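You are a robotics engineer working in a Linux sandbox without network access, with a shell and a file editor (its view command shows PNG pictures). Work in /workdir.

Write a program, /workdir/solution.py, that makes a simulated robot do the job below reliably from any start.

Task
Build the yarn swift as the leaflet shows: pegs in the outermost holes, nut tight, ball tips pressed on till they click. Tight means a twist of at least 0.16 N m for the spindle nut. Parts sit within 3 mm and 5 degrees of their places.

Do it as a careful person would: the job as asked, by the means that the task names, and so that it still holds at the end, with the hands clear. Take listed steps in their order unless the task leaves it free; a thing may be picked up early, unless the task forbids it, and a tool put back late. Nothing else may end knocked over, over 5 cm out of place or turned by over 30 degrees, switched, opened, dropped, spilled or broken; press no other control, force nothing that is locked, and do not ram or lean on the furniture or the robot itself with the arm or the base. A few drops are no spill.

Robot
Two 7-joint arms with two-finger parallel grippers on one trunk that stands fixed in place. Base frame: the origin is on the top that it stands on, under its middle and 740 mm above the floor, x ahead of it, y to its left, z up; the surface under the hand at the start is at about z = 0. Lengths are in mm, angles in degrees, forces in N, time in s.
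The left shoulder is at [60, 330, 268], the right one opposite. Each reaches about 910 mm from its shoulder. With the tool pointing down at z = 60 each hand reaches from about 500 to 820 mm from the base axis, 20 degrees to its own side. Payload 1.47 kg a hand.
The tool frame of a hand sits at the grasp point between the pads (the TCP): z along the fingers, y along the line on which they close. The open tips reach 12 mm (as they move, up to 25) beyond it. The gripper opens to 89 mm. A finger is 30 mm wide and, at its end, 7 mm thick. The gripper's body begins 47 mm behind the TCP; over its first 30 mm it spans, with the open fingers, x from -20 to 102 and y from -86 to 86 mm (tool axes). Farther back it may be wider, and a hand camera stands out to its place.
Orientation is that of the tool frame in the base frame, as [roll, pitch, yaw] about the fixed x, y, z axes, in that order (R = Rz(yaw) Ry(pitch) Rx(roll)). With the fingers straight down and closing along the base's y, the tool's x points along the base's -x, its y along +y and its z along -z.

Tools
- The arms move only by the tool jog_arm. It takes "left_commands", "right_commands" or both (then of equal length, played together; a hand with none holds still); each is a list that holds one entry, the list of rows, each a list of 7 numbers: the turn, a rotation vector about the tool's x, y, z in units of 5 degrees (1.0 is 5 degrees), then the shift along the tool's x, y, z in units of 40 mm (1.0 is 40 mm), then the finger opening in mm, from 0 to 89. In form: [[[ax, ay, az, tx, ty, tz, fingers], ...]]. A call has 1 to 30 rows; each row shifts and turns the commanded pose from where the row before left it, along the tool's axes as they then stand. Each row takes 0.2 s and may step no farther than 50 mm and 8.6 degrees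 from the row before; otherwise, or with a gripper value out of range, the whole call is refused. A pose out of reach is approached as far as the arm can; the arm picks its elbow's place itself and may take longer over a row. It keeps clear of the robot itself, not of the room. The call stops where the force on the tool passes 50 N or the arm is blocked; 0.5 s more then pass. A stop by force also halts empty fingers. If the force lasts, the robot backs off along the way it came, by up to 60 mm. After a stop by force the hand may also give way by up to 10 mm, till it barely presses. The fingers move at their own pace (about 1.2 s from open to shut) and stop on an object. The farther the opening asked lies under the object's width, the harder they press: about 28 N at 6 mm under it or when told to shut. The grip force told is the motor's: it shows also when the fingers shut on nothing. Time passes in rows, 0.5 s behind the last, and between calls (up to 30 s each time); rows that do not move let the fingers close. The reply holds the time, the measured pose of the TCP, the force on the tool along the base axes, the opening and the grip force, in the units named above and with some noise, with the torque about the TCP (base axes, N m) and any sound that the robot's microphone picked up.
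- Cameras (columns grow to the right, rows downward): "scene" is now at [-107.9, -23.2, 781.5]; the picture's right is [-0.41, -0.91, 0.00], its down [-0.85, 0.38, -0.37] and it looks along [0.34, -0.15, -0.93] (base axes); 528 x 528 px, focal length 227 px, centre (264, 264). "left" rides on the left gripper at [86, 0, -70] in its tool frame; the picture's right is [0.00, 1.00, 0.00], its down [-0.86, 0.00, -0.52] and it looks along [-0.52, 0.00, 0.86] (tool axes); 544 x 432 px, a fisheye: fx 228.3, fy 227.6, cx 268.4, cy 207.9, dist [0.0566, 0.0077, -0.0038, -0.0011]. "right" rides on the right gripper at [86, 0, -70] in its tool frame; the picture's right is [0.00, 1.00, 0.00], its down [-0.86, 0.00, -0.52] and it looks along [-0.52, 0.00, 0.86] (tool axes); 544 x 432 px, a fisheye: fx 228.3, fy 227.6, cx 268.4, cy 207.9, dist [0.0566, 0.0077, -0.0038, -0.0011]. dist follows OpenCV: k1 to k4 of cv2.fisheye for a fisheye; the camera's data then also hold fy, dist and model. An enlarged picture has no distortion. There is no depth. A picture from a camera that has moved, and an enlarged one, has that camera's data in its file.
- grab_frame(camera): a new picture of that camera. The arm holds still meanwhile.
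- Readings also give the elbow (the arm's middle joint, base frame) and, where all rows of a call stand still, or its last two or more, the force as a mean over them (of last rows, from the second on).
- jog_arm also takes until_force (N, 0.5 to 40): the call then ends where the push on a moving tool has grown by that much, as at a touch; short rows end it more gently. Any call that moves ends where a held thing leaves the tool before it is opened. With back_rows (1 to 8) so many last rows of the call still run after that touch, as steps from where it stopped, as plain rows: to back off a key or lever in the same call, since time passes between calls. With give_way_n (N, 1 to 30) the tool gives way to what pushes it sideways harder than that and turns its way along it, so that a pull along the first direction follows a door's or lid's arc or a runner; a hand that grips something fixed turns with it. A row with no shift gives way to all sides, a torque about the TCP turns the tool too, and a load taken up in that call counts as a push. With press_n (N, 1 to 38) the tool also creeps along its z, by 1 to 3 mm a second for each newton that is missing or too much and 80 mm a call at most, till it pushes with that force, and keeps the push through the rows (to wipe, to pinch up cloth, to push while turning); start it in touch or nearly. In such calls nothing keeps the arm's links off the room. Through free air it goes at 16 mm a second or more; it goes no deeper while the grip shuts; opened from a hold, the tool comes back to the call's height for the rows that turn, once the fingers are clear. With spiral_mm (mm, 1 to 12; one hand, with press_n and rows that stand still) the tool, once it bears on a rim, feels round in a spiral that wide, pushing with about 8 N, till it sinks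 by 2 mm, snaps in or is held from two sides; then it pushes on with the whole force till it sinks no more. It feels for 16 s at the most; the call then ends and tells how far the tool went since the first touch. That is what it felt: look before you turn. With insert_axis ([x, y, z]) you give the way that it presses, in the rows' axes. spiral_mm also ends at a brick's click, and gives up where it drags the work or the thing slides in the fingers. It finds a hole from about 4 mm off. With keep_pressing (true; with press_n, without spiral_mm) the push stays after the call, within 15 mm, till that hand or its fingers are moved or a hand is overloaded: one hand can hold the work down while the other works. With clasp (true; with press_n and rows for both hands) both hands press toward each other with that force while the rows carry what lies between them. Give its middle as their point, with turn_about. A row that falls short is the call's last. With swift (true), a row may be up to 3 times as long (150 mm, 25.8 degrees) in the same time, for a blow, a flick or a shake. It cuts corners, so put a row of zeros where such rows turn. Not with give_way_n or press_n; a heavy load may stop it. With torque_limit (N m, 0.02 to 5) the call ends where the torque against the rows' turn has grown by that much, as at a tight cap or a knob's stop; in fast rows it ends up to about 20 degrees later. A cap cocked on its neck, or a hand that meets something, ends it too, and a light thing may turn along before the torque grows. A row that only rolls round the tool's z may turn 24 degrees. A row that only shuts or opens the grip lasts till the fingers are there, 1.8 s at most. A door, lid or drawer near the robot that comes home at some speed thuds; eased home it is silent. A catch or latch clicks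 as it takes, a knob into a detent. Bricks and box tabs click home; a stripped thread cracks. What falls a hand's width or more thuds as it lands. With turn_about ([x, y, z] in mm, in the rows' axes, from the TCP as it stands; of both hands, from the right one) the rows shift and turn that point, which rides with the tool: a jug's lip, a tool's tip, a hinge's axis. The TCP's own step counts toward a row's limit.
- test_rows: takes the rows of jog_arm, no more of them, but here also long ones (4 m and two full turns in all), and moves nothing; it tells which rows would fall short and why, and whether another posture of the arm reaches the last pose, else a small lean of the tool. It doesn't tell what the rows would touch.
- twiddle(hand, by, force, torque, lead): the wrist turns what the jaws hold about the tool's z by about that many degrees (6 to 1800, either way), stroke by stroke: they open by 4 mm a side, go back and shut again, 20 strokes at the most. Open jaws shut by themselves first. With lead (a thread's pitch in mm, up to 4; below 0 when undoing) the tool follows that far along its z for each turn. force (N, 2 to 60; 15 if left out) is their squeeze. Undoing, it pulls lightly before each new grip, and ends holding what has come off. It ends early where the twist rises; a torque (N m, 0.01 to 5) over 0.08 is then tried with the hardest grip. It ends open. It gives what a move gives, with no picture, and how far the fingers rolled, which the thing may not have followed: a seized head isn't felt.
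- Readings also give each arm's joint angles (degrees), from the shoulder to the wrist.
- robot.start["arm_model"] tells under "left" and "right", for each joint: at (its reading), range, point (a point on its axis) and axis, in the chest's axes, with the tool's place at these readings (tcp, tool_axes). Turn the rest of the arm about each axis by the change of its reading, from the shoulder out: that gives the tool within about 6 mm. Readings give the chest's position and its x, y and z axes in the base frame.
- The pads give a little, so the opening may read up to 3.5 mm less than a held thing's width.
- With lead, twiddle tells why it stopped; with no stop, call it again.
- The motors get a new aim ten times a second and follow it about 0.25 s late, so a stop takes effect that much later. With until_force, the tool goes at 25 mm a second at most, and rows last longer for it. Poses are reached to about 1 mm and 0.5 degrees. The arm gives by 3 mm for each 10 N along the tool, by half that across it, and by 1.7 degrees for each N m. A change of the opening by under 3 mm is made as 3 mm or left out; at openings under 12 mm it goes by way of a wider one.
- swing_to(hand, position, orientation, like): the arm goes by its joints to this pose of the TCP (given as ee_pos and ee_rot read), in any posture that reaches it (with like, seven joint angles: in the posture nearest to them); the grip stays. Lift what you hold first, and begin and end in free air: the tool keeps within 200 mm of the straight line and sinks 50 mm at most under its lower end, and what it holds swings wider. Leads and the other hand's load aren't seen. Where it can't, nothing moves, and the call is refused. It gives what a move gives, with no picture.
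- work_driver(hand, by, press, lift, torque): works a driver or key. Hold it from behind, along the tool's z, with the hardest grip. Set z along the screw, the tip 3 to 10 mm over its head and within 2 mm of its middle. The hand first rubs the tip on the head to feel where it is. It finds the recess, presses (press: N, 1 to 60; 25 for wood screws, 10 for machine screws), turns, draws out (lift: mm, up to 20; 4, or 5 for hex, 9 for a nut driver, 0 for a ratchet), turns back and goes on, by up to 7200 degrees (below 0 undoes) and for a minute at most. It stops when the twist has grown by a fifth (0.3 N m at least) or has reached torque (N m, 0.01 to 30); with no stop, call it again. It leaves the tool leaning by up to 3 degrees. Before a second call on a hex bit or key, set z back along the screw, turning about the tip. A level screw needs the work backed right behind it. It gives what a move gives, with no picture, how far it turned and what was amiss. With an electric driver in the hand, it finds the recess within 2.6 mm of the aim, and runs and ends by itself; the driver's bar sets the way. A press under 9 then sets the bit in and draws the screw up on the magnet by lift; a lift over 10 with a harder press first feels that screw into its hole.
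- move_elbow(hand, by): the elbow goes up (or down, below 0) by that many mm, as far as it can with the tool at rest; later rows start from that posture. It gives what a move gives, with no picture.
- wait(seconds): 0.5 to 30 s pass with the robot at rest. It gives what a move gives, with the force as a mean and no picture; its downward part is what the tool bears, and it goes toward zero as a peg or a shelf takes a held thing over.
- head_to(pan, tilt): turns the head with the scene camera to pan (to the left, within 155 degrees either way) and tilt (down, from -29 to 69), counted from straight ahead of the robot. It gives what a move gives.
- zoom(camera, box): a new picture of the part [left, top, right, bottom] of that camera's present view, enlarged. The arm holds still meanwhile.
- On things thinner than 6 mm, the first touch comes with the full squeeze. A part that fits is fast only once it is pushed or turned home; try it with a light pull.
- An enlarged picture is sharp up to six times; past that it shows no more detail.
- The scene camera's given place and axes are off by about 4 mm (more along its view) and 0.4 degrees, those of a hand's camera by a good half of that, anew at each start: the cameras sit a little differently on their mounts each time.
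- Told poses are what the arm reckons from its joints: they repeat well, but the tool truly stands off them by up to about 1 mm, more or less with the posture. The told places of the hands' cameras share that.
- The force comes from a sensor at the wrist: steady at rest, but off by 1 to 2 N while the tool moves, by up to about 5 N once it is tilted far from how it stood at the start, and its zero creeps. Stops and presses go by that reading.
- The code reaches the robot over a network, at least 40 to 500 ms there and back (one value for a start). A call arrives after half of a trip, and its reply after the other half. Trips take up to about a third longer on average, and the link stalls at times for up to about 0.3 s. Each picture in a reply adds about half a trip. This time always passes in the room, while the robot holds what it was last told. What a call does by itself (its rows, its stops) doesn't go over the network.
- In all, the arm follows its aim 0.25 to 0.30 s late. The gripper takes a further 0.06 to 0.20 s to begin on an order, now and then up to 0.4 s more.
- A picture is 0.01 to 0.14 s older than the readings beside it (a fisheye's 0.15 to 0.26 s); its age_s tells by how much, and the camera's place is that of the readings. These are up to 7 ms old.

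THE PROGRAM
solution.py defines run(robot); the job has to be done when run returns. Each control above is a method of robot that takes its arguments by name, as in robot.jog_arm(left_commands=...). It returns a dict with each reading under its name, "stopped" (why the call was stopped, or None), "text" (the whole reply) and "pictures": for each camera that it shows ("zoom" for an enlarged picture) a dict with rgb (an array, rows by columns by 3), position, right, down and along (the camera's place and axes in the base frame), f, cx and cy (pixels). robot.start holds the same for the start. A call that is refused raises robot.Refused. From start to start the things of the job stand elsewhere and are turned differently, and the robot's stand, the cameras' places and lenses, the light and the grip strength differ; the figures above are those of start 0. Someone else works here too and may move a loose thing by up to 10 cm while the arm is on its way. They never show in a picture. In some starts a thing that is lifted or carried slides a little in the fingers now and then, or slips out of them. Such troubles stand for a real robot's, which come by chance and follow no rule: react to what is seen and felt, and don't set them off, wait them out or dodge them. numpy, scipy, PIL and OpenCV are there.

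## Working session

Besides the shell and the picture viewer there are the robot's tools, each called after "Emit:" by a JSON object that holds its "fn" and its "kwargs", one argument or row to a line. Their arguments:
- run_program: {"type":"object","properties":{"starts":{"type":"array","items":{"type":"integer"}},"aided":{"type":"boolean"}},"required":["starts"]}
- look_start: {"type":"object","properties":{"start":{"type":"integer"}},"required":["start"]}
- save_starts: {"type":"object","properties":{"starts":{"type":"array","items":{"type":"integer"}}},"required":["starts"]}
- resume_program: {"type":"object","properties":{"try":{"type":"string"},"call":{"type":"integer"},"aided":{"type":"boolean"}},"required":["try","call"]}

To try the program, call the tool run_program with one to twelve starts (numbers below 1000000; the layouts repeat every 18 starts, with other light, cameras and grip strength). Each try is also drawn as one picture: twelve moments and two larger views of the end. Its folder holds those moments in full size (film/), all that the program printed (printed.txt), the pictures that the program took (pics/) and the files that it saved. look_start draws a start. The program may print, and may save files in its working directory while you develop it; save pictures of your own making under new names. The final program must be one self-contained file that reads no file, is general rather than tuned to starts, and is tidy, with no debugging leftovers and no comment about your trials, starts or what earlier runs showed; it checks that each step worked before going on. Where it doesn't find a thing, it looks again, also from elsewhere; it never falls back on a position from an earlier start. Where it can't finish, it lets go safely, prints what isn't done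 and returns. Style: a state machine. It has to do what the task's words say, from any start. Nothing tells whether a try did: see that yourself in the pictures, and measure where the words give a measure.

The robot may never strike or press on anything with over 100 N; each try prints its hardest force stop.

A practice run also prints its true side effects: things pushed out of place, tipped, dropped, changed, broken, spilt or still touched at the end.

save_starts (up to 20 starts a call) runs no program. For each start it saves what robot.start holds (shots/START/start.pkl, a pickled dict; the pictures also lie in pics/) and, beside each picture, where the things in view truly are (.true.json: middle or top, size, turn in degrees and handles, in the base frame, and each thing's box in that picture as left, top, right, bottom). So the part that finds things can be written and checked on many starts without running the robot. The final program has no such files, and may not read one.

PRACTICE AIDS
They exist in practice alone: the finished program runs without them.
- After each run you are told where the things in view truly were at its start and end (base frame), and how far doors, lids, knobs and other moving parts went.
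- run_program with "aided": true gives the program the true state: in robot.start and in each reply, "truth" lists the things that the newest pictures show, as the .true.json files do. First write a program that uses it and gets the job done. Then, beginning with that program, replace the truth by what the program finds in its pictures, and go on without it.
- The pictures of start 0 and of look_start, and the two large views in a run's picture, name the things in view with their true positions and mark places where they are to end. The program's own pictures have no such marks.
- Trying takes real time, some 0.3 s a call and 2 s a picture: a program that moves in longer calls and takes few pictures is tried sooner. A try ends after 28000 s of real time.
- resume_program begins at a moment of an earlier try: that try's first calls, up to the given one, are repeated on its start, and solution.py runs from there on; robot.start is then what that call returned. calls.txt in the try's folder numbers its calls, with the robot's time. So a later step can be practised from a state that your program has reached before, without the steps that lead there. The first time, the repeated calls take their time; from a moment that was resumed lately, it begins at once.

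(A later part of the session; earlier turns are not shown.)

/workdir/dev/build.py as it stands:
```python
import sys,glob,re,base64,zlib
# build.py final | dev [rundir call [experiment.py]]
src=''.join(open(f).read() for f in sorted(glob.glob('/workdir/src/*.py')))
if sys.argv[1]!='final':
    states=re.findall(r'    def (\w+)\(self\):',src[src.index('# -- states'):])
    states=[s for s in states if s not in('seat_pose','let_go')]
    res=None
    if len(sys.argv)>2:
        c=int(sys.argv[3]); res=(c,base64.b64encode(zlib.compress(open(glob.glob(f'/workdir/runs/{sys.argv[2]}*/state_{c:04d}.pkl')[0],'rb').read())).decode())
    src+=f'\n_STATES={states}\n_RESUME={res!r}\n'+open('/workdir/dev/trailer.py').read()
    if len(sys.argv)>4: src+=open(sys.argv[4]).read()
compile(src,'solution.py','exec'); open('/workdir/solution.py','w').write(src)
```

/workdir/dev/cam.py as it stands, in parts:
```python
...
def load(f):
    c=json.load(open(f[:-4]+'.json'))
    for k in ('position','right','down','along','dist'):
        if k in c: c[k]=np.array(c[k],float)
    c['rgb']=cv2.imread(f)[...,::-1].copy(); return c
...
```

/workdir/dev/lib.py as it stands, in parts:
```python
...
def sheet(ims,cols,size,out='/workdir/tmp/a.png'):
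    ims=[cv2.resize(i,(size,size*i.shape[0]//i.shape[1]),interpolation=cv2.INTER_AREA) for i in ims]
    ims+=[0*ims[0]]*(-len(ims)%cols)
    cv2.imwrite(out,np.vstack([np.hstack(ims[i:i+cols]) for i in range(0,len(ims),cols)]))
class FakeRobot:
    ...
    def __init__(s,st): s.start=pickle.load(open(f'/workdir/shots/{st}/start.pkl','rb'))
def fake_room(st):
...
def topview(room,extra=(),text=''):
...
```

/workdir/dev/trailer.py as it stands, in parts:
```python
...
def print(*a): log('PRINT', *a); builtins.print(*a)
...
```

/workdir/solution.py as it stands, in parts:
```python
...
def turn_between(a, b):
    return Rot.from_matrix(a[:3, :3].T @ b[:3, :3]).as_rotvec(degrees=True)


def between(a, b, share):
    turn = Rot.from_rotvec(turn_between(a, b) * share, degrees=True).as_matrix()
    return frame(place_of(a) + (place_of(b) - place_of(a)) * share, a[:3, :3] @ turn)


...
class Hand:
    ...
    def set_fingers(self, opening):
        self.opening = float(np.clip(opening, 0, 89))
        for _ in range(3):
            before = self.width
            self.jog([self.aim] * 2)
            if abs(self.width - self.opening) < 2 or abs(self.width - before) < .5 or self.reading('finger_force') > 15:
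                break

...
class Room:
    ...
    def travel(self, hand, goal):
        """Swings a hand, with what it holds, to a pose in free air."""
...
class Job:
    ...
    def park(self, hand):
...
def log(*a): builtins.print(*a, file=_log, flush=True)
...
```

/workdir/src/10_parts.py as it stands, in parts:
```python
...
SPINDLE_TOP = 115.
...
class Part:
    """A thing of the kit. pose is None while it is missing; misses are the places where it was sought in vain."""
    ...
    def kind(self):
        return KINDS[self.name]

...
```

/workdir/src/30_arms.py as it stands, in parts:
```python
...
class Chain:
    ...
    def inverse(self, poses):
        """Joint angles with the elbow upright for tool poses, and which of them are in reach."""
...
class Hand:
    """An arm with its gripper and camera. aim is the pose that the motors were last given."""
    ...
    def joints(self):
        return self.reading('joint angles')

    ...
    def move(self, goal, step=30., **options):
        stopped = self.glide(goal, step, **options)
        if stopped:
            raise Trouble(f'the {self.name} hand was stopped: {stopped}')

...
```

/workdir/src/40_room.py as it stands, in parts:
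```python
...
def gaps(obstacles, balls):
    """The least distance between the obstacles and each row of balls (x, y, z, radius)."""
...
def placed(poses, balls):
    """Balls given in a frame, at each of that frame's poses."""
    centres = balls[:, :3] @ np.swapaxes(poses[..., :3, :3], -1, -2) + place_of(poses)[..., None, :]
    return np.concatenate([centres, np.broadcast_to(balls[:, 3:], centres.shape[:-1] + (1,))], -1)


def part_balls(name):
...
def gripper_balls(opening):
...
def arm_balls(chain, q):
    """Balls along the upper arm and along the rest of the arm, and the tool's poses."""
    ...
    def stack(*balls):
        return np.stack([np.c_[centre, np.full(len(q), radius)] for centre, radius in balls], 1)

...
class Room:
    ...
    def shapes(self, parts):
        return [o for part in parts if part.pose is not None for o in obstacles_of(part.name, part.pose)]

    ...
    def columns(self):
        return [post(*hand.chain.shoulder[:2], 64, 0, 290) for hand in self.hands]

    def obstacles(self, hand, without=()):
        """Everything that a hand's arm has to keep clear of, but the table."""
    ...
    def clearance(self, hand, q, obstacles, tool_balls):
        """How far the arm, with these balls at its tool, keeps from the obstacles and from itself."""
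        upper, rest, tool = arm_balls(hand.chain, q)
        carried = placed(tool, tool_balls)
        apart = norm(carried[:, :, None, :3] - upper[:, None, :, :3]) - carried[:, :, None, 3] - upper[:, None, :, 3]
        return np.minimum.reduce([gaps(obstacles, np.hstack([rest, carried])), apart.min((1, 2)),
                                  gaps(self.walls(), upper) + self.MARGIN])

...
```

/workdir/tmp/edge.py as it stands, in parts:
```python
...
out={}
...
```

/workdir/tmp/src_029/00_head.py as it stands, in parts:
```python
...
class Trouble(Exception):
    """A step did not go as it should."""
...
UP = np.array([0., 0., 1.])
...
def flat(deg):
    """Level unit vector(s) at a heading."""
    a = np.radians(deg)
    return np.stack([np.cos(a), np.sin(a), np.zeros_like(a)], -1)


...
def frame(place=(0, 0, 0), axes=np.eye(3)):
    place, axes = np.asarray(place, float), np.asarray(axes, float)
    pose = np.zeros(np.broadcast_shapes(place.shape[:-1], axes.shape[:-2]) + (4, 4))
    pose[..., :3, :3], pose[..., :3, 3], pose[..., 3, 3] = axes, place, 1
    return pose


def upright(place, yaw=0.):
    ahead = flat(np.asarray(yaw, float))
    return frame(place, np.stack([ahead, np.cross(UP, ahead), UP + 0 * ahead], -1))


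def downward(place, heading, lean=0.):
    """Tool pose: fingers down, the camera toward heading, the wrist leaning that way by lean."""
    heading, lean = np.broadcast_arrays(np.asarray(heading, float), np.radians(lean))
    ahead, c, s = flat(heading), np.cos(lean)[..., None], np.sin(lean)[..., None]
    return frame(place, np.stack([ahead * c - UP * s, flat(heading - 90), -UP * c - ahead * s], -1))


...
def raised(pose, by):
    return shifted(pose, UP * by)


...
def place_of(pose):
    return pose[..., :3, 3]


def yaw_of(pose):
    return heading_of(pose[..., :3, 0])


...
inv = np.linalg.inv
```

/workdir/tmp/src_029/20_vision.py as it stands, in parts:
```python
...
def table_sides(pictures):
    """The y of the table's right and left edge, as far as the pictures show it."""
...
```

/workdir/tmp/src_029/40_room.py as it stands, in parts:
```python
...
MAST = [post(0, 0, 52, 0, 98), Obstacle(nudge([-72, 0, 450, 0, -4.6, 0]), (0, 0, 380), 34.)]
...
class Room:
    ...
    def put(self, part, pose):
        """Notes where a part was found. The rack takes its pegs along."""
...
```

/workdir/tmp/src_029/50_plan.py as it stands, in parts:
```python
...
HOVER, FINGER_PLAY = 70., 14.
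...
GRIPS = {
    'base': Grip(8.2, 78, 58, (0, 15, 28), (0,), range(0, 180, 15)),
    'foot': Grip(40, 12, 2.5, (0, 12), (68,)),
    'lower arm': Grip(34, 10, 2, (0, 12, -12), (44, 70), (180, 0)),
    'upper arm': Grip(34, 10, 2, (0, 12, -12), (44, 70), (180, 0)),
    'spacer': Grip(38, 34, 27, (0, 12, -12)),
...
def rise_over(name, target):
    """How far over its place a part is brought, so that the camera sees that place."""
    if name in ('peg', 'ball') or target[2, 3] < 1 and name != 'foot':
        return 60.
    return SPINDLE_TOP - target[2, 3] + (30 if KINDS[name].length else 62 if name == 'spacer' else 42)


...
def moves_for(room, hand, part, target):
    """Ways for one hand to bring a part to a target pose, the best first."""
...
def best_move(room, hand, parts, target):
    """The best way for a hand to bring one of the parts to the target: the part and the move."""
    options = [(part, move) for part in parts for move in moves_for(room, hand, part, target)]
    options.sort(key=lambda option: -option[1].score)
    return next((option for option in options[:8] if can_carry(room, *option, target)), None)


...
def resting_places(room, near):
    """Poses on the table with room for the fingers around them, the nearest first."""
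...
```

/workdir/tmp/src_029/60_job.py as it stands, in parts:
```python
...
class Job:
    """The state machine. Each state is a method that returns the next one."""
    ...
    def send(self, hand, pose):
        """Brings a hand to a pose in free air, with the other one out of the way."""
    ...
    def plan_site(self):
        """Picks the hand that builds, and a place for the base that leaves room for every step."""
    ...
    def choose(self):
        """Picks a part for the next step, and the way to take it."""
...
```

```bash
cd /workdir && cat > tmp/dry.py <<'E'
exec(open('dev/lib.py').read())
import builtins
def swing(s,goal,joints):
    s.readings[s.name+'_joint angles']=joints; s.readings[s.name+'_ee_pos']=place_of(goal); s.readings[s.name+'_ee_rot']=Rot.from_matrix(goal[:3,:3]).as_euler('xyz',degrees=True); s.aim=goal
Hand.swing=swing
def setw(h,w): h.readings[h.name+'_width']=w; h.opening=w
def dry(st,seed,move=None):
    rng=np.random.default_rng(seed)
    room=fake_room(st); job=Job.__new__(Job); Job.__init__(job,room.hands[0].robot); job.hands=room.hands; job.room=room; job.hand=room.hands[0]
    notes=[]; t=time.time(); moved=move is None
    job.plan_site(); tmax=0
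    while len(job.built)<16:
        t1=time.time()
        try:
            job.choose(); tmax=max(tmax,time.time()-t1); h=job.move.hand; p=job.part
            job.send(h,raised(job.move.pick,HOVER)); setw(h,GRIPS[p.name].width+14)
            if not moved and len(job.built)==move:
                moved=True
                for k in range(200):
                    P=upright(place_of(p.pose)+flat(rng.uniform(0,360))*rng.uniform(40,100),yaw_of(p.pose)+rng.uniform(-15,15))
                    b=placed(P,part_balls(p.name))
                    if gaps(MAST+room.columns()+room.shapes(q for q in room.parts if q is not p),b)>12 and b[:,0].min()>0 and b[:,1].min()>room.table_sides[0]+30 and b[:,1].max()<room.table_sides[1]-30: p.pose=P; notes.append(f'moved {p.name} to {place_of(P)[:2].round()}'); break
                if p.name=='base': job.plan_site()
                continue
            h.load,h.load_pose=p,inv(job.move.hold); setw(h,GRIPS[p.name].width)
            job.send(h,raised(job.move.put,rise_over(p.name,job.target)))
            h.load=None; p.pose=job.move.put@inv(job.move.hold)
            top=job.target[2,3]+p.kind.top; G=raised(job.move.put,max(top,SPINDLE_TOP)+50-job.move.put[2,3]); swing(h,G,h.chain.inverse(G)[0][0])
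            if job.aside: notes.append(f'relay {p.name}{len(job.built)} {h.name[0]} {place_of(p.pose)[:2].round()}')
            else: p.pose=job.target; p.fitted=True; job.built.append(p)
            if len(notes)>12: raise Trouble('loop')
        except Trouble as e:
            notes.append(f'FAIL {len(job.built)} {e}'); break
    print(st,seed,job.worker.name[0],'%.0fs max %.1f'%(time.time()-t,tmax),*notes,sep=' | ',flush=True)
if __name__=='__main__':
    mv=None if sys.argv[1]=='-' else int(sys.argv[1])
    for st in (map(int,sys.argv[3:]) if len(sys.argv)>3 else range(18)):
        for seed in range(int(sys.argv[2])): dry(st,seed,mv)
E
python3 tmp/dry.py - 1
```

```text
0 | 0 | r | 4s max 0.2
1 | 0 | l | 4s max 0.2
2 | 0 | r | 4s max 0.2
3 | 0 | l | 3s max 0.2 | FAIL 7 the nut cannot be brought to its place
4 | 0 | r | 5s max 0.6
5 | 0 | l | 4s max 0.2
6 | 0 | r | 4s max 0.2
7 | 0 | r | 4s max 0.2
8 | 0 | l | 3s max 0.2 | FAIL 7 the nut cannot be brought to its place
9 | 0 | l | 4s max 0.2
10 | 0 | l | 3s max 0.2 | FAIL 6 the washer cannot be brought to its place
11 | 0 | l | 3s max 0.2 | FAIL 6 the washer cannot be brought to its place
12 | 0 | r | 4s max 0.2
13 | 0 | l | 4s max 0.4 | FAIL 7 the nut cannot be brought to its place
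14 | 0 | l | 4s max 0.2
15 | 0 | r | 4s max 0.2
16 | 0 | r | 4s max 0.2
17 | 0 | l | 3s max 0.2 | FAIL 6 the washer cannot be brought to its place
```

```bash
cd /workdir && cat > tmp/d1.py <<'E'
import sys; sys.argv=['x']
exec(open('tmp/dry.py').read().replace("__name__=='__main__'","False"))
_b=best_relay; ims=[]
def best_relay(room,worker,parts,target):
    helper,=(h for h in room.hands if h is not worker)
    for p in parts:
        print(p.name,place_of(p.pose),'target',place_of(target),worker.joints.round(),helper.joints.round())
        near=(place_of(p.pose)+place_of(target))/2
        sp=resting_places(room,near); print(len(sp))
        for spot in sp[::6]:
            a=moves_for(room,helper,p,spot); b=best_move(room,helper,[p],spot); c=moves_for(room,worker,Part(p.name,spot),target)
            print('   ',place_of(spot)[:2],len(a),bool(b),len(c))
    ims.append(topview(room))
    return _b(room,worker,parts,target)
for st in (3,10): dry(st,0)
sheet(ims,1,900)
E
python3 tmp/d1.py 2>&1 | head -120
```

```text
nut [  28.25 -177.      0.  ] target [294.69 366.87  98.  ] [-60. -24.   0.  82.   0. 123.   0.] [  0. -24.   0.  82.   0. 123.   0.]
340
    [ 90. 150.] 0 False 0
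    [330. 180.] 0 False 4
    [360.  30.] 0 False 4
    [330. 240.] 0 False 4
    [390.  60.] 0 False 4
    [ 180. -150.] 0 False 4
    [420. 120.] 0 False 4
    [420.   0.] 0 False 4
    [420. -30.] 0 False 4
    [ 180. -210.] 0 False 0
    [ 330. -180.] 0 False 4
    [ 180. -240.] 0 False 0
    [ 270. -240.] 0 False 4
    [ 360. -210.] 0 False 4
    [ 330. -240.] 0 False 4
    [ 480. -120.] 0 False 4
    [ 420. -210.] 0 False 4
    [ 270. -300.] 0 False 4
    [ 420. -240.] 0 False 4
    [ 240. -330.] 0 False 0
    [ 510. -180.] 0 False 4
    [ 60. 540.] 0 False 0
    [ 510. -210.] 0 False 4
    [150. 570.] 0 False 4
    [ 390. -330.] 0 False 0
    [ 450. -300.] 0 False 0
    [150. 600.] 0 False 4
    [ 90. 600.] 0 False 4
    [300. 600.] 0 False 4
    [120. 630.] 0 False 4
    [ 60. 630.] 0 False 4
    [150. 660.] 0 False 4
    [360. 630.] 0 False 4
    [510. 570.] 0 False 4
    [210. 690.] 0 False 4
    [270. 690.] 0 False 4
    [420. 660.] 0 False 4
    [360. 690.] 0 False 4
    [390. 690.] 0 False 4
    [150. 750.] 0 False 4
    [240. 750.] 0 False 4
    [300. 750.] 0 False 4
    [180. 780.] 0 False 4
    [510. 690.] 0 False 4
    [420. 750.] 0 False 4
    [450. 750.] 0 False 4
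    [ 60. 810.] 0 False 4
    [510. 750.] 0 False 4
    [210. 840.] 0 False 4
    [480. 780.] 0 False 4
    [450. 810.] 0 False 4
    [240. 870.] 0 False 4
    [420. 840.] 0 False 4
    [180. 900.] 0 False 4
    [480. 840.] 0 False 4
    [510. 840.] 0 False 4
    [510. 870.] 0 False 4
3 | 0 | l | 4s max 0.2 | FAIL 7 the nut cannot be brought to its place
washer [  48.15 -219.99    0.  ] target [319.16 208.44  88.  ] [-60. -24.   0.  82.  -0. 123.  -0.] [-30. -24.   0.  82.   0. 123.   0.]
360
    [300.  80.] 0 False 12
    [ 270. -190.] 0 False 12
    [ 300. -190.] 0 False 12
    [180. 230.] 0 False 0
    [ 360. -190.] 0 False 12
    [ 300. -250.] 0 False 12
    [ 420. -160.] 0 False 12
    [ 300. -280.] 0 False 12
    [ 330. -280.] 0 False 12
    [ 300. -310.] 0 False 12
    [ 420. -250.] 0 False 12
    [ 360. -310.] 0 False 12
    [ 330. -340.] 0 False 8
    [ 510. -190.] 0 False 12
    [ 420. -310.] 0 False 8
    [360. 350.] 0 False 12
    [ 360. -370.] 0 False 0
    [ 330. -400.] 0 False 0
    [ 150. -430.] 0 False 0
    [ 270. -430.] 0 False 0
    [ 510. -310.] 0 False 0
    [360. 410.] 0 False 12
    [ 240. -460.] 0 False 0
    [  90. -460.] 0 False 0
    [  60. -460.] 0 False 0
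    [ 330. -460.] 0 False 0
    [ 90. 470.] 0 False 0
    [ 60. 470.] 0 False 0
    [180. 500.] 0 False 8
    [ 510. -400.] 0 False 0
    [300. 500.] 0 False 12
    [ 510. -430.] 0 False 0
    [240. 530.] 0 False 12
    [390. 500.] 0 False 12
    [ 510. -460.] 0 False 0
    [240. 560.] 0 False 12
    [510. 470.] 0 False 12
    [360. 560.] 0 False 12
    [120. 590.] 0 False 12
    [ 60. 590.] 0 False 12
    [180. 620.] 0 False 12
    [390. 590.] 0 False 12
    [420. 590.] 0 False 12
    [210. 650.] 0 False 12
    [ 90. 650.] 0 False 12
    [360. 650.] 0 False 12
    [390. 650.] 0 False 12
    [300. 680.] 0 False 12
    [360. 680.] 0 False 12
    [120. 710.] 0 False 12
    [ 60. 710.] 0 False 12
    [180. 740.] 0 False 12
    [270. 740.] 0 False 12
    [330. 740.] 0 False 12
    [210. 770.] 0 False 12
    [420. 740.] 0 False 12
    [360. 770.] 0 False 12
    [240. 800.] 0 False 12
```

```bash
cd /workdir && cat > tmp/d2.py <<'E'
import sys; sys.argv=['x']
exec(open('tmp/dry.py').read().replace("__name__=='__main__'","False"))
ims=[]
def best_relay(room,worker,parts,target):
    helper,=(h for h in room.hands if h is not worker)
    p=parts[0]; print(p.name,place_of(p.pose))
    for h in (helper,worker):
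      groups={'mast':MAST,'cols':room.columns(),'arm':[o for o in room.obstacles(h) if o.pad],'parts':room.shapes(q for q in room.parts if q is not p)}
      for lean in (0,15,-15,25,-25):
        for hd in range(0,360,30):
            P=downward(place_of(p.pose)+UP*26,hd,lean); P=downward(place_of(p.pose)+UP*3,hd,lean)@frame((0,0,-24))
            q,ok=h.chain.inverse(np.stack([P,raised(P,70)]))
            if not ok.all(): 
                if lean==0: print(h.name,lean,hd,'ik',ok,q.round())
                continue
            u,r,t=arm_balls(h.chain,q); B=np.hstack([r,placed(t,gripper_balls(44))])
            g={k:gaps(v,B).min().round() for k,v in groups.items()}; s=room.clearance(h,q,[],gripper_balls(44)).min().round()
            if lean==0 or min(*g.values(),s)>0: print(h.name,lean,hd,g,s,q[0].round())
    ims.append(topview(room))
for st in (3,10): dry(st,0)
sheet(ims,1,900)
E
python3 tmp/d2.py 2>&1 | sed 's/np.float64//g' | cut -c1-170 | head -150; grep -h "meet the other" runs/029_start[13]/log.txt | head -3 | cut -c1-500; python3 -c "
import pickle,numpy as np
s=pickle.load(open('shots/3/start.pkl','rb')); m=s['arm_model']['right']; print(np.array(m['range']).tolist()); print(np.array(m['point']).round()); print(m['at'], m['tcp'])"
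```

```text
nut [  28.25 -177.      0.  ]
right 0 0 ik [False False] [[102. -50.   0. 192.   0.  38. 102.]
 [102. -73.   0. 186.   0.  68. 102.]]
right 0 30 ik [False False] [[102. -50.   0. 192.   0.  38.  72.]
 [102. -73.   0. 186.   0.  68.  72.]]
right 0 60 ik [False False] [[102. -50.   0. 192.   0.  38.  42.]
 [102. -73.   0. 186.   0.  68.  42.]]
right 0 90 ik [False False] [[102. -50.   0. 192.   0.  38.  12.]
 [102. -73.   0. 186.   0.  68.  12.]]
right 0 120 ik [False False] [[102. -50.   0. 192.   0.  38. -18.]
 [102. -73.   0. 186.   0.  68. -18.]]
right 0 150 ik [False False] [[102. -50.   0. 192.   0.  38. -48.]
 [102. -73.   0. 186.   0.  68. -48.]]
right 0 180 ik [False False] [[102. -50.   0. 192.   0.  38. -78.]
 [102. -73.   0. 186.   0.  68. -78.]]
right 0 210 ik [False False] [[ 102.  -50.    0.  192.    0.   38. -108.]
 [ 102.  -73.    0.  186.    0.   68. -108.]]
right 0 240 ik [False False] [[ 102.  -50.    0.  192.    0.   38. -138.]
 [ 102.  -73.    0.  186.    0.   68. -138.]]
right 0 270 ik [False False] [[ 102.  -50.    0.  192.    0.   38. -168.]
 [ 102.  -73.    0.  186.    0.   68. -168.]]
right 0 300 ik [False False] [[102. -50.   0. 192.   0.  38. 162.]
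 [102. -73.   0. 186.   0.  68. 162.]]
right 0 330 ik [False False] [[102. -50.   0. 192.   0.  38. 132.]
 [102. -73.   0. 186.   0.  68. 132.]]
right 25 60 {'mast': (43.0), 'cols': (52.0), 'arm': (196.0), 'parts': (12.0)} 25.0 [ 87. -14.   0. 171.  16.  46.  14.]
right 25 150 {'mast': (30.0), 'cols': (47.0), 'arm': (237.0), 'parts': (35.0)} 35.0 [118. -15.   0. 172. -18.  46. -17.]
right -25 240 {'mast': (46.0), 'cols': (47.0), 'arm': (196.0), 'parts': (50.0)} 25.0 [  87.  -14.    0.  171.   16.   46. -166.]
right -25 330 {'mast': (30.0), 'cols': (47.0), 'arm': (237.0), 'parts': (34.0)} 35.0 [118. -15.   0. 172. -18.  46. 163.]
left 0 0 {'mast': (17.0), 'cols': (26.0), 'arm': (-23.0), 'parts': (41.0)} 383.0 [ 94.  25.  -0. 120.  -0.  35.  94.]
left 0 30 {'mast': (17.0), 'cols': (28.0), 'arm': (-23.0), 'parts': (57.0)} 383.0 [ 94.  25.  -0. 120.  -0.  35. 124.]
left 0 60 {'mast': (17.0), 'cols': (36.0), 'arm': (-23.0), 'parts': (55.0)} 356.0 [ 94.  25.  -0. 120.  -0.  35. 154.]
left 0 90 ik [False False] [[  94.   25.   -0.  120.   -0.   35. -176.]
 [  94.   17.   -0.  118.   -0.   45. -176.]]
left 0 120 {'mast': (17.0), 'cols': (36.0), 'arm': (-23.0), 'parts': (37.0)} 362.0 [  94.   25.   -0.  120.   -0.   35. -146.]
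left 0 150 {'mast': (17.0), 'cols': (36.0), 'arm': (-23.0), 'parts': (31.0)} 383.0 [  94.   25.   -0.  120.   -0.   35. -116.]
left 0 180 {'mast': (17.0), 'cols': (26.0), 'arm': (-23.0), 'parts': (41.0)} 383.0 [ 94.  25.  -0. 120.  -0.  35. -86.]
left 0 210 {'mast': (17.0), 'cols': (28.0), 'arm': (-23.0), 'parts': (57.0)} 383.0 [ 94.  25.  -0. 120.  -0.  35. -56.]
left 0 240 {'mast': (17.0), 'cols': (25.0), 'arm': (-23.0), 'parts': (67.0)} 383.0 [ 94.  25.  -0. 120.  -0.  35. -26.]
left 0 270 {'mast': (17.0), 'cols': (-10.0), 'arm': (-23.0), 'parts': (53.0)} 383.0 [ 94.  25.  -0. 120.  -0.  35.   4.]
left 0 300 {'mast': (17.0), 'cols': (-5.0), 'arm': (-23.0), 'parts': (36.0)} 383.0 [ 94.  25.  -0. 120.  -0.  35.  34.]
left 0 330 {'mast': (17.0), 'cols': (34.0), 'arm': (-23.0), 'parts': (31.0)} 383.0 [ 94.  25.  -0. 120.  -0.  35.  64.]
left 15 30 {'mast': (33.0), 'cols': (36.0), 'arm': (11.0), 'parts': (39.0)} 369.0 [ 91.  23.  -0. 126.  30.  26.  94.]
left 15 60 {'mast': (8.0), 'cols': (62.0), 'arm': (23.0), 'parts': (30.0)} 344.0 [ 94.  21.  -0. 132.  26.  15. 129.]
left 15 120 {'mast': (3.0), 'cols': (67.0), 'arm': (26.0), 'parts': (29.0)} 352.0 [  94.   21.   -0.  131.  -29.   17. -119.]
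left -15 210 {'mast': (33.0), 'cols': (36.0), 'arm': (11.0), 'parts': (49.0)} 369.0 [ 91.  23.  -0. 126.  30.  26. -86.]
left -15 240 {'mast': (8.0), 'cols': (35.0), 'arm': (1.0), 'parts': (61.0)} 354.0 [ 94.  21.  -0. 132.  26.  15. -51.]
left 25 30 {'mast': (46.0), 'cols': (41.0), 'arm': (28.0), 'parts': (28.0)} 358.0 [ 88.  23.  -0. 127.  53.  28.  71.]
left -25 210 {'mast': (46.0), 'cols': (41.0), 'arm': (22.0), 'parts': (42.0)} 358.0 [  88.   23.   -0.  127.   53.   28. -109.]
3 | 0 | l | 3s max 0.2 | FAIL 7 the nut cannot be brought to its place
washer [  48.15 -219.99    0.  ]
right 0 0 ik [False False] [[  96. -110.    0.  203.   -0.   87.   96.]
 [  96. -110.    0.  192.    0.   98.   96.]]
right 0 30 ik [False False] [[  96. -110.    0.  203.   -0.   87.   66.]
 [  96. -110.    0.  192.    0.   98.   66.]]
right 0 60 ik [False False] [[  96. -110.    0.  203.   -0.   87.   36.]
 [  96. -110.    0.  192.    0.   98.   36.]]
right 0 90 ik [False False] [[  96. -110.    0.  203.   -0.   87.    6.]
 [  96. -110.    0.  192.    0.   98.    6.]]
right 0 120 ik [False False] [[  96. -110.    0.  203.   -0.   87.  -24.]
 [  96. -110.    0.  192.    0.   98.  -24.]]
right 0 150 ik [False False] [[  96. -110.    0.  203.   -0.   87.  -54.]
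 [  96. -110.    0.  192.    0.   98.  -54.]]
right 0 180 ik [False False] [[  96. -110.    0.  203.   -0.   87.  -84.]
 [  96. -110.    0.  192.    0.   98.  -84.]]
right 0 210 ik [False False] [[  96. -110.    0.  203.   -0.   87. -114.]
 [  96. -110.    0.  192.    0.   98. -114.]]
right 0 240 ik [False False] [[  96. -110.    0.  203.   -0.   87. -144.]
 [  96. -110.    0.  192.    0.   98. -144.]]
right 0 270 ik [False False] [[  96. -110.    0.  203.   -0.   87. -174.]
 [  96. -110.    0.  192.    0.   98. -174.]]
right 0 300 ik [False False] [[  96. -110.    0.  203.   -0.   87.  156.]
 [  96. -110.    0.  192.    0.   98.  156.]]
right 0 330 ik [False False] [[  96. -110.    0.  203.   -0.   87.  126.]
 [  96. -110.    0.  192.    0.   98.  126.]]
right 25 90 {'mast': (40.0), 'cols': (27.0), 'arm': (216.0), 'parts': (21.0)} 61.0 [ 93. -21.   0. 177.   2.  49.   2.]
left 0 0 {'mast': (34.0), 'cols': (-21.0), 'arm': (-77.0), 'parts': (38.0)} 401.0 [ 91.  31.  -0. 109.  -0.  39.  91.]
left 0 30 {'mast': (34.0), 'cols': (-13.0), 'arm': (-77.0), 'parts': (42.0)} 401.0 [ 91.  31.  -0. 109.  -0.  39. 121.]
left 0 60 {'mast': (34.0), 'cols': (-9.0), 'arm': (-77.0), 'parts': (55.0)} 395.0 [ 91.  31.  -0. 109.  -0.  39. 151.]
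left 0 90 ik [False False] [[  91.   31.   -0.  109.   -0.   39. -179.]
 [  91.   24.   -0.  108.   -0.   48. -179.]]
left 0 120 {'mast': (34.0), 'cols': (-9.0), 'arm': (-77.0), 'parts': (55.0)} 397.0 [  91.   31.   -0.  109.   -0.   39. -149.]
left 0 150 {'mast': (34.0), 'cols': (-9.0), 'arm': (-77.0), 'parts': (48.0)} 401.0 [  91.   31.   -0.  109.   -0.   39. -119.]
left 0 180 {'mast': (34.0), 'cols': (-21.0), 'arm': (-77.0), 'parts': (38.0)} 401.0 [ 91.  31.  -0. 109.  -0.  39. -89.]
left 0 210 {'mast': (34.0), 'cols': (-13.0), 'arm': (-77.0), 'parts': (42.0)} 401.0 [ 91.  31.  -0. 109.  -0.  39. -59.]
left 0 240 {'mast': (34.0), 'cols': (-19.0), 'arm': (-77.0), 'parts': (55.0)} 401.0 [ 91.  31.  -0. 109.  -0.  39. -29.]
left 0 270 {'mast': (34.0), 'cols': (-57.0), 'arm': (-77.0), 'parts': (51.0)} 401.0 [ 91.  31.  -0. 109.  -0.  39.   1.]
left 0 300 {'mast': (34.0), 'cols': (-37.0), 'arm': (-77.0), 'parts': (55.0)} 401.0 [ 91.  31.  -0. 109.  -0.  39.  31.]
left 0 330 {'mast': (34.0), 'cols': (-9.0), 'arm': (-77.0), 'parts': (48.0)} 401.0 [ 91.  31.  -0. 109.  -0.  39.  61.]
10 | 0 | l | 3s max 0.2 | FAIL 6 the washer cannot be brought to its place
  107 231s jog_a l 4  [ 125.8 -160.8   74.7] [-179.8    7.1  -74.9] F [ 0.5 -0.1 -0.7] T [3 5 2] w 32.0 28.0 left hand out of reach, approached as far as the arm can: row 3 (row 3: the arm would meet the other arm; short by 11.0 mm and 0.0 degrees)
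  108 232s jog_a l 4  [ 125.5 -160.7   75.5] [-179.8    7.   -74.9] F [ 0.2  0.1 -0.5] T [-3  1  2] w 32.0 27.6 left hand out of reach, approached as far as the arm can: row 1 (row 1: the arm would meet the other arm; short by 4.0 mm and 0.0 degrees)
  110 234s jog_a l 3  [ 125.5 -160.7   75.4] [-179.8    7.1  -75. ] F [ 0.4  0.2 -0.2] T [-5  4  2] w 32.0 28.4 left hand out of reach, approached as far as the arm can: row 1 (row 1: the arm would meet the other arm; short by 5.0 mm and 0.0 degrees)
[[-175.0, 175.0], [-116.0, 118.0], [-175.0, 175.0], [-3.0, 181.0], [-175.0, 175.0], [-95.0, 178.0], [-175.0, 175.0]]
[[  60. -330.    0.]
 [  60. -330.    0.]
 [  65. -325.  293.]
 [ 102. -287.  292.]
 [ 339.  -36.  355.]
 [ 339.  -36.  355.]
 [ 391.   19.  258.]]
[41.95, 1.42, 4.64, 90.87, -0.13, 87.71, -133.42] [391.1, 18.9, 108.6]
```

View /workdir/tmp/a.png

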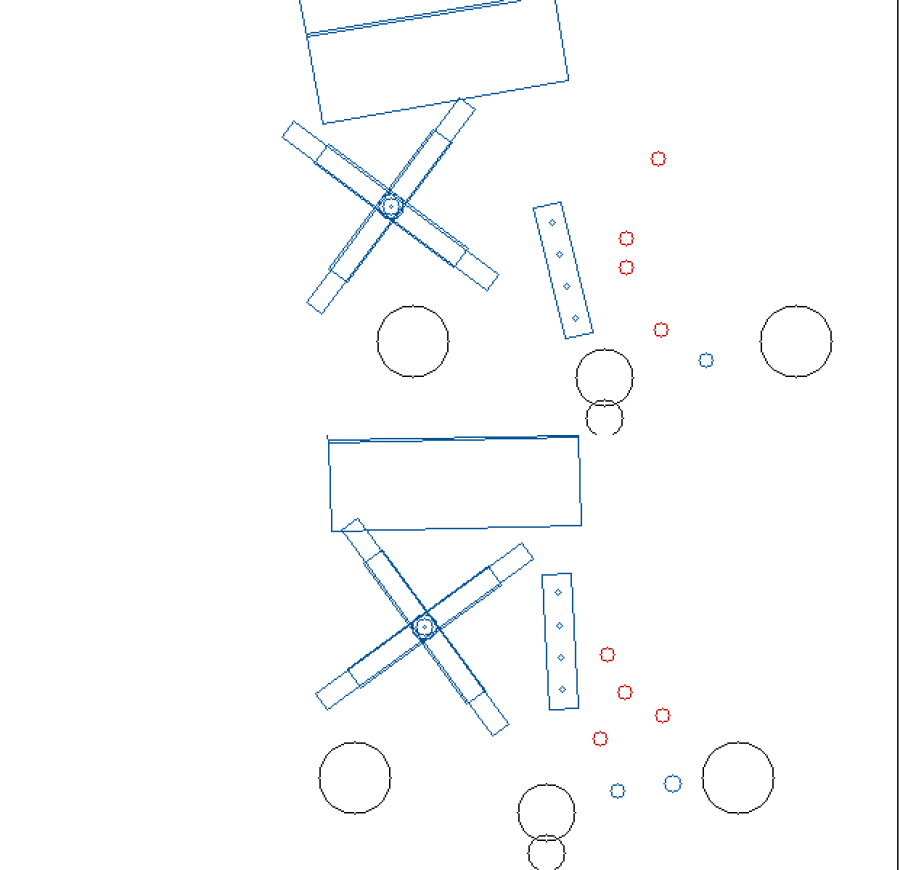

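```bash
cd /workdir && cat > tmp/e.py <<'E'

def _run(robot):
    job = Job(robot); L, R = job.hands; room = job.room
    room.parts = []; room.table_sides = (-460., 940.)
    job.park(L); job.park(R); log(R.joints)
    rng = np.random.default_rng(1); out = []
    def probe(h, goal):
        n = 30; poses = [between(h.aim, goal, (k + 1) / n) for k in range(n)]
        rows = [[*(turn_between(a, b) / 5), *(place_of(inv(a) @ b) / 40), h.opening] for a, b in zip([h.aim, *poses], poses)]
        o = robot._r.test_rows(**{h.name + '_commands': [np.array(rows).tolist()]})
        out.append((h.name, poses, o['text'], L.joints, R.joints, h.width)); pickle.dump(out, open('probe.pkl', 'wb'))
        log(place_of(goal), o['text'][:400].replace('\n', ' | '))
    room.travel(L, downward((260, -60, 220), 60, 0)); L.set_fingers(44)
    for k in range(70):
        lean = rng.choice([0, 20, 30, 45]); hd = rng.uniform(0, 110)
        if k % 3 == 2 and lean: lean, hd = -lean, hd - 180
        probe(L, downward((rng.uniform(0, 110), rng.uniform(-300, -230), rng.uniform(20, 110)), hd, lean))
    for k in range(30):
        lean = rng.choice([0, 20, 30, 45]); hd = rng.uniform(-60, 60)
        probe(L, downward((rng.uniform(-40, 20), rng.uniform(-140, -40), rng.uniform(20, 110)), hd, lean))
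    job.parked.clear(); job.park(L)
    room.travel(R, downward((200, -110, 160), 60, 20)); R.set_fingers(44)
    for k in range(40):
        lean = rng.choice([20, 30, 45]); hd = rng.uniform(40, 130)
        probe(R, downward((rng.uniform(20, 110), rng.uniform(-280, -230), rng.uniform(20, 90)), hd, lean))
E
python3 dev/build.py dev && cat tmp/e.py >> solution.py
```

```text
(no output)
```

Emit:
{"fn": "run_program", "kwargs": {
  "starts": [10]
}}

```text
start 10: the program ran to its end; ended at 32 s after 149 calls; force stops 0; side effects: none; picture: runs/031_start10/film.png
truly, at the start (base frame, mm): 
truly, at the end (base frame, mm):
```

```bash
cd /workdir && grep -v "STATE\|swing" runs/031_start10/log.txt | cut -c1-330 | awk 'NR<12 || NR%7==0'
```

```text
[ -2.  -24.4   1.1  81.7   0.5 122.6  -0.6]
  5 15s jog_a l 2  [260.2 -60.3 220.6] [179.9  -0.1  60.1] F [-0.2  0.1  0. ] T [-3 -4  0] w 43.6 0.1
[  15.9 -233.6   48.1] left hand would fall short: row 28, 29, 30 (row 28: the arm would meet the robot's body; short by 12.0 mm and 2.0 degrees; another posture of the arm reaches the last pose)
[  91.  -271.4   69.5] left hand would fall short: row 26, 27, 28, 29, 30 (row 26: the arm would meet the robot's body; short by 4.0 mm and 0.0 degrees; no clear posture reaches the last pose from here)
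[  59.2 -276.9   91. ] left hand would fall short: row 18, 19, 20, 21, 22, 23, 24, 25, 26, 27, 28, 29, 30 (row 18: the arm would meet the other arm; short by 5.0 mm and 0.0 degrees; no clear posture reaches the last pose from here)
[  49.9 -290.6   56.3] left hand would fall short: row 17, 18, 19, 20, 21, 22, 23, 24, 25, 26, 27, 28, 29, 30 (row 17: the arm would meet the other arm; short by 12.0 mm and 1.0 degrees; no clear posture reaches the last pose from here)
[  82.5 -280.4   63.7] left hand would fall short: row 25, 26, 27, 28, 29, 30 (row 25: the arm would meet the robot's body; short by 11.0 mm and 2.0 degrees; no clear posture reaches the last pose from here)
[ 105.8 -249.3   68.7] left hand would fall short: row 23, 24, 25, 26, 27, 28, 29, 30 (row 23: the arm would meet the other arm; short by 5.0 mm and 1.0 degrees; no clear posture reaches the last pose from here)
[ 106.7 -263.9   30.4] left hand would fall short: row 27, 28, 29, 30 (row 27: the arm would meet the robot's body; short by 11.0 mm and 2.0 degrees; no clear posture reaches the last pose from here)
[  85.4 -257.1  102.6] left hand would fall short: row 23, 24, 25, 26, 27, 28, 29, 30 (row 23: the arm would meet the other arm; short by 10.0 mm and 1.0 degrees; no clear posture reaches the last pose from here)
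[  50.5 -295.6   77.7] left hand would fall short: row 14, 15, 16, 17, 18, 19, 20, 21, 22, 23, 24, 25, 26, 27, 28, 29, 30 (row 14: the arm would meet the robot's body; short by 6.0 mm and 3.0 degrees; no clear posture reaches the last pose from here)
[  86.6 -286.6   92.2] left hand would fall short: row 23, 24, 25, 26, 27, 28, 29, 30 (row 23: the arm would meet the other arm; short by 10.0 mm and 6.0 degrees; no clear posture reaches the last pose from here)
[  23.3 -241.8   25.6] left hand would fall short: row 26, 27, 28, 29, 30 (row 26: the arm would meet the other arm; short by 9.0 mm and 1.0 degrees; no clear posture reaches the last pose from here; it does with the tool turned by [-10.0, 11.0, -4.0] degrees about the base axes)
[  76.8 -291.    53.9] left hand would fall short: row 24, 25, 26, 27, 28, 29, 30 (row 24: the arm would meet the robot's body; short by 4.0 mm and 1.0 degrees; no clear posture reaches the last pose from here)
[  32.5 -246.2   67.3] left hand would fall short: row 25, 26, 27, 28, 29, 30 (row 25: the arm would meet the other arm; short by 10.0 mm and 5.0 degrees; no clear posture reaches the last pose from here)
[  54.3 -232.    45.7] left hand would fall short: row 26, 27, 28, 29, 30 (row 26: the arm would meet the other arm; short by 4.0 mm and 1.0 degrees; no clear posture reaches the last pose from here)
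[  27.6 -294.7  106.7] left hand would fall short: row 17, 18, 19, 20, 21, 22, 23, 24, 25, 26, 27, 28, 29, 30 (row 17: the arm would meet the other arm; short by 7.0 mm and 1.0 degrees; no clear posture reaches the last pose from here)
[  13.  -274.8   28.4] left hand would fall short: row 19, 20, 21, 22, 23, 24, 25, 26, 27, 28, 29, 30 (row 19: the arm would meet the robot's body; short by 4.0 mm and 1.0 degrees; no clear posture reaches the last pose from here)
[  37.3 -238.8   57.7] left hand would fall short: row 28, 29, 30 (row 28: the arm would meet the robot's body; short by 4.0 mm and 1.0 degrees; no clear posture reaches the last pose from here)
[  54.9 -270.3   71.8] left hand would fall short: row 25, 26, 27, 28, 29, 30 (row 25: the arm would meet the robot's body; short by 6.0 mm and 1.0 degrees; no clear posture reaches the last pose from here)
[  9.5 -65.4  31.4] left hand would fall short: row 26, 27, 28, 29, 30 (row 26: the arm would meet the robot's body; short by 10.0 mm and 3.0 degrees; no clear posture reaches the last pose from here)
[-30.4 -95.8  59.5] left hand would fall short: row 27, 28, 29, 30 (row 27: the arm would meet the robot's body; short by 11.0 mm and 2.0 degrees; no clear posture reaches the last pose from here; it does with the tool turned by [10.0, 4.0, -11.0] degrees about the base axes)
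[ -23.6 -111.4  105.2] every row is in reach
[ -30.5 -112.4   57.8] every row is in reach
[  69.8 -233.7   20.1] every row is in reach
[  48.  -253.4   45.4] right hand would fall short: row 25, 26, 27, 28, 29, 30 (row 25: the arm would meet the robot's body; short by 8.0 mm and 0.0 degrees; no clear posture reaches the last pose from here)
[  63.6 -256.4   81. ] right hand would fall short: row 27, 28, 29, 30 (row 27: the arm would meet the robot's body; short by 6.0 mm and 0.0 degrees; no clear posture reaches the last pose from here)
[  87.9 -271.1   77.6] right hand would fall short: row 24, 25, 26, 27, 28, 29, 30 (row 24: the arm would meet the robot's body; short by 7.0 mm and 2.0 degrees; no clear posture reaches the last pose from here)
[  98.  -234.3   64.2] every row is in reach
[ 104.2 -250.5   55.2] right hand would fall short: row 27, 28, 29, 30 (row 27: the arm would meet the robot's body; short by 6.0 mm and 2.0 degrees; no clear posture reaches the last pose from here)
```

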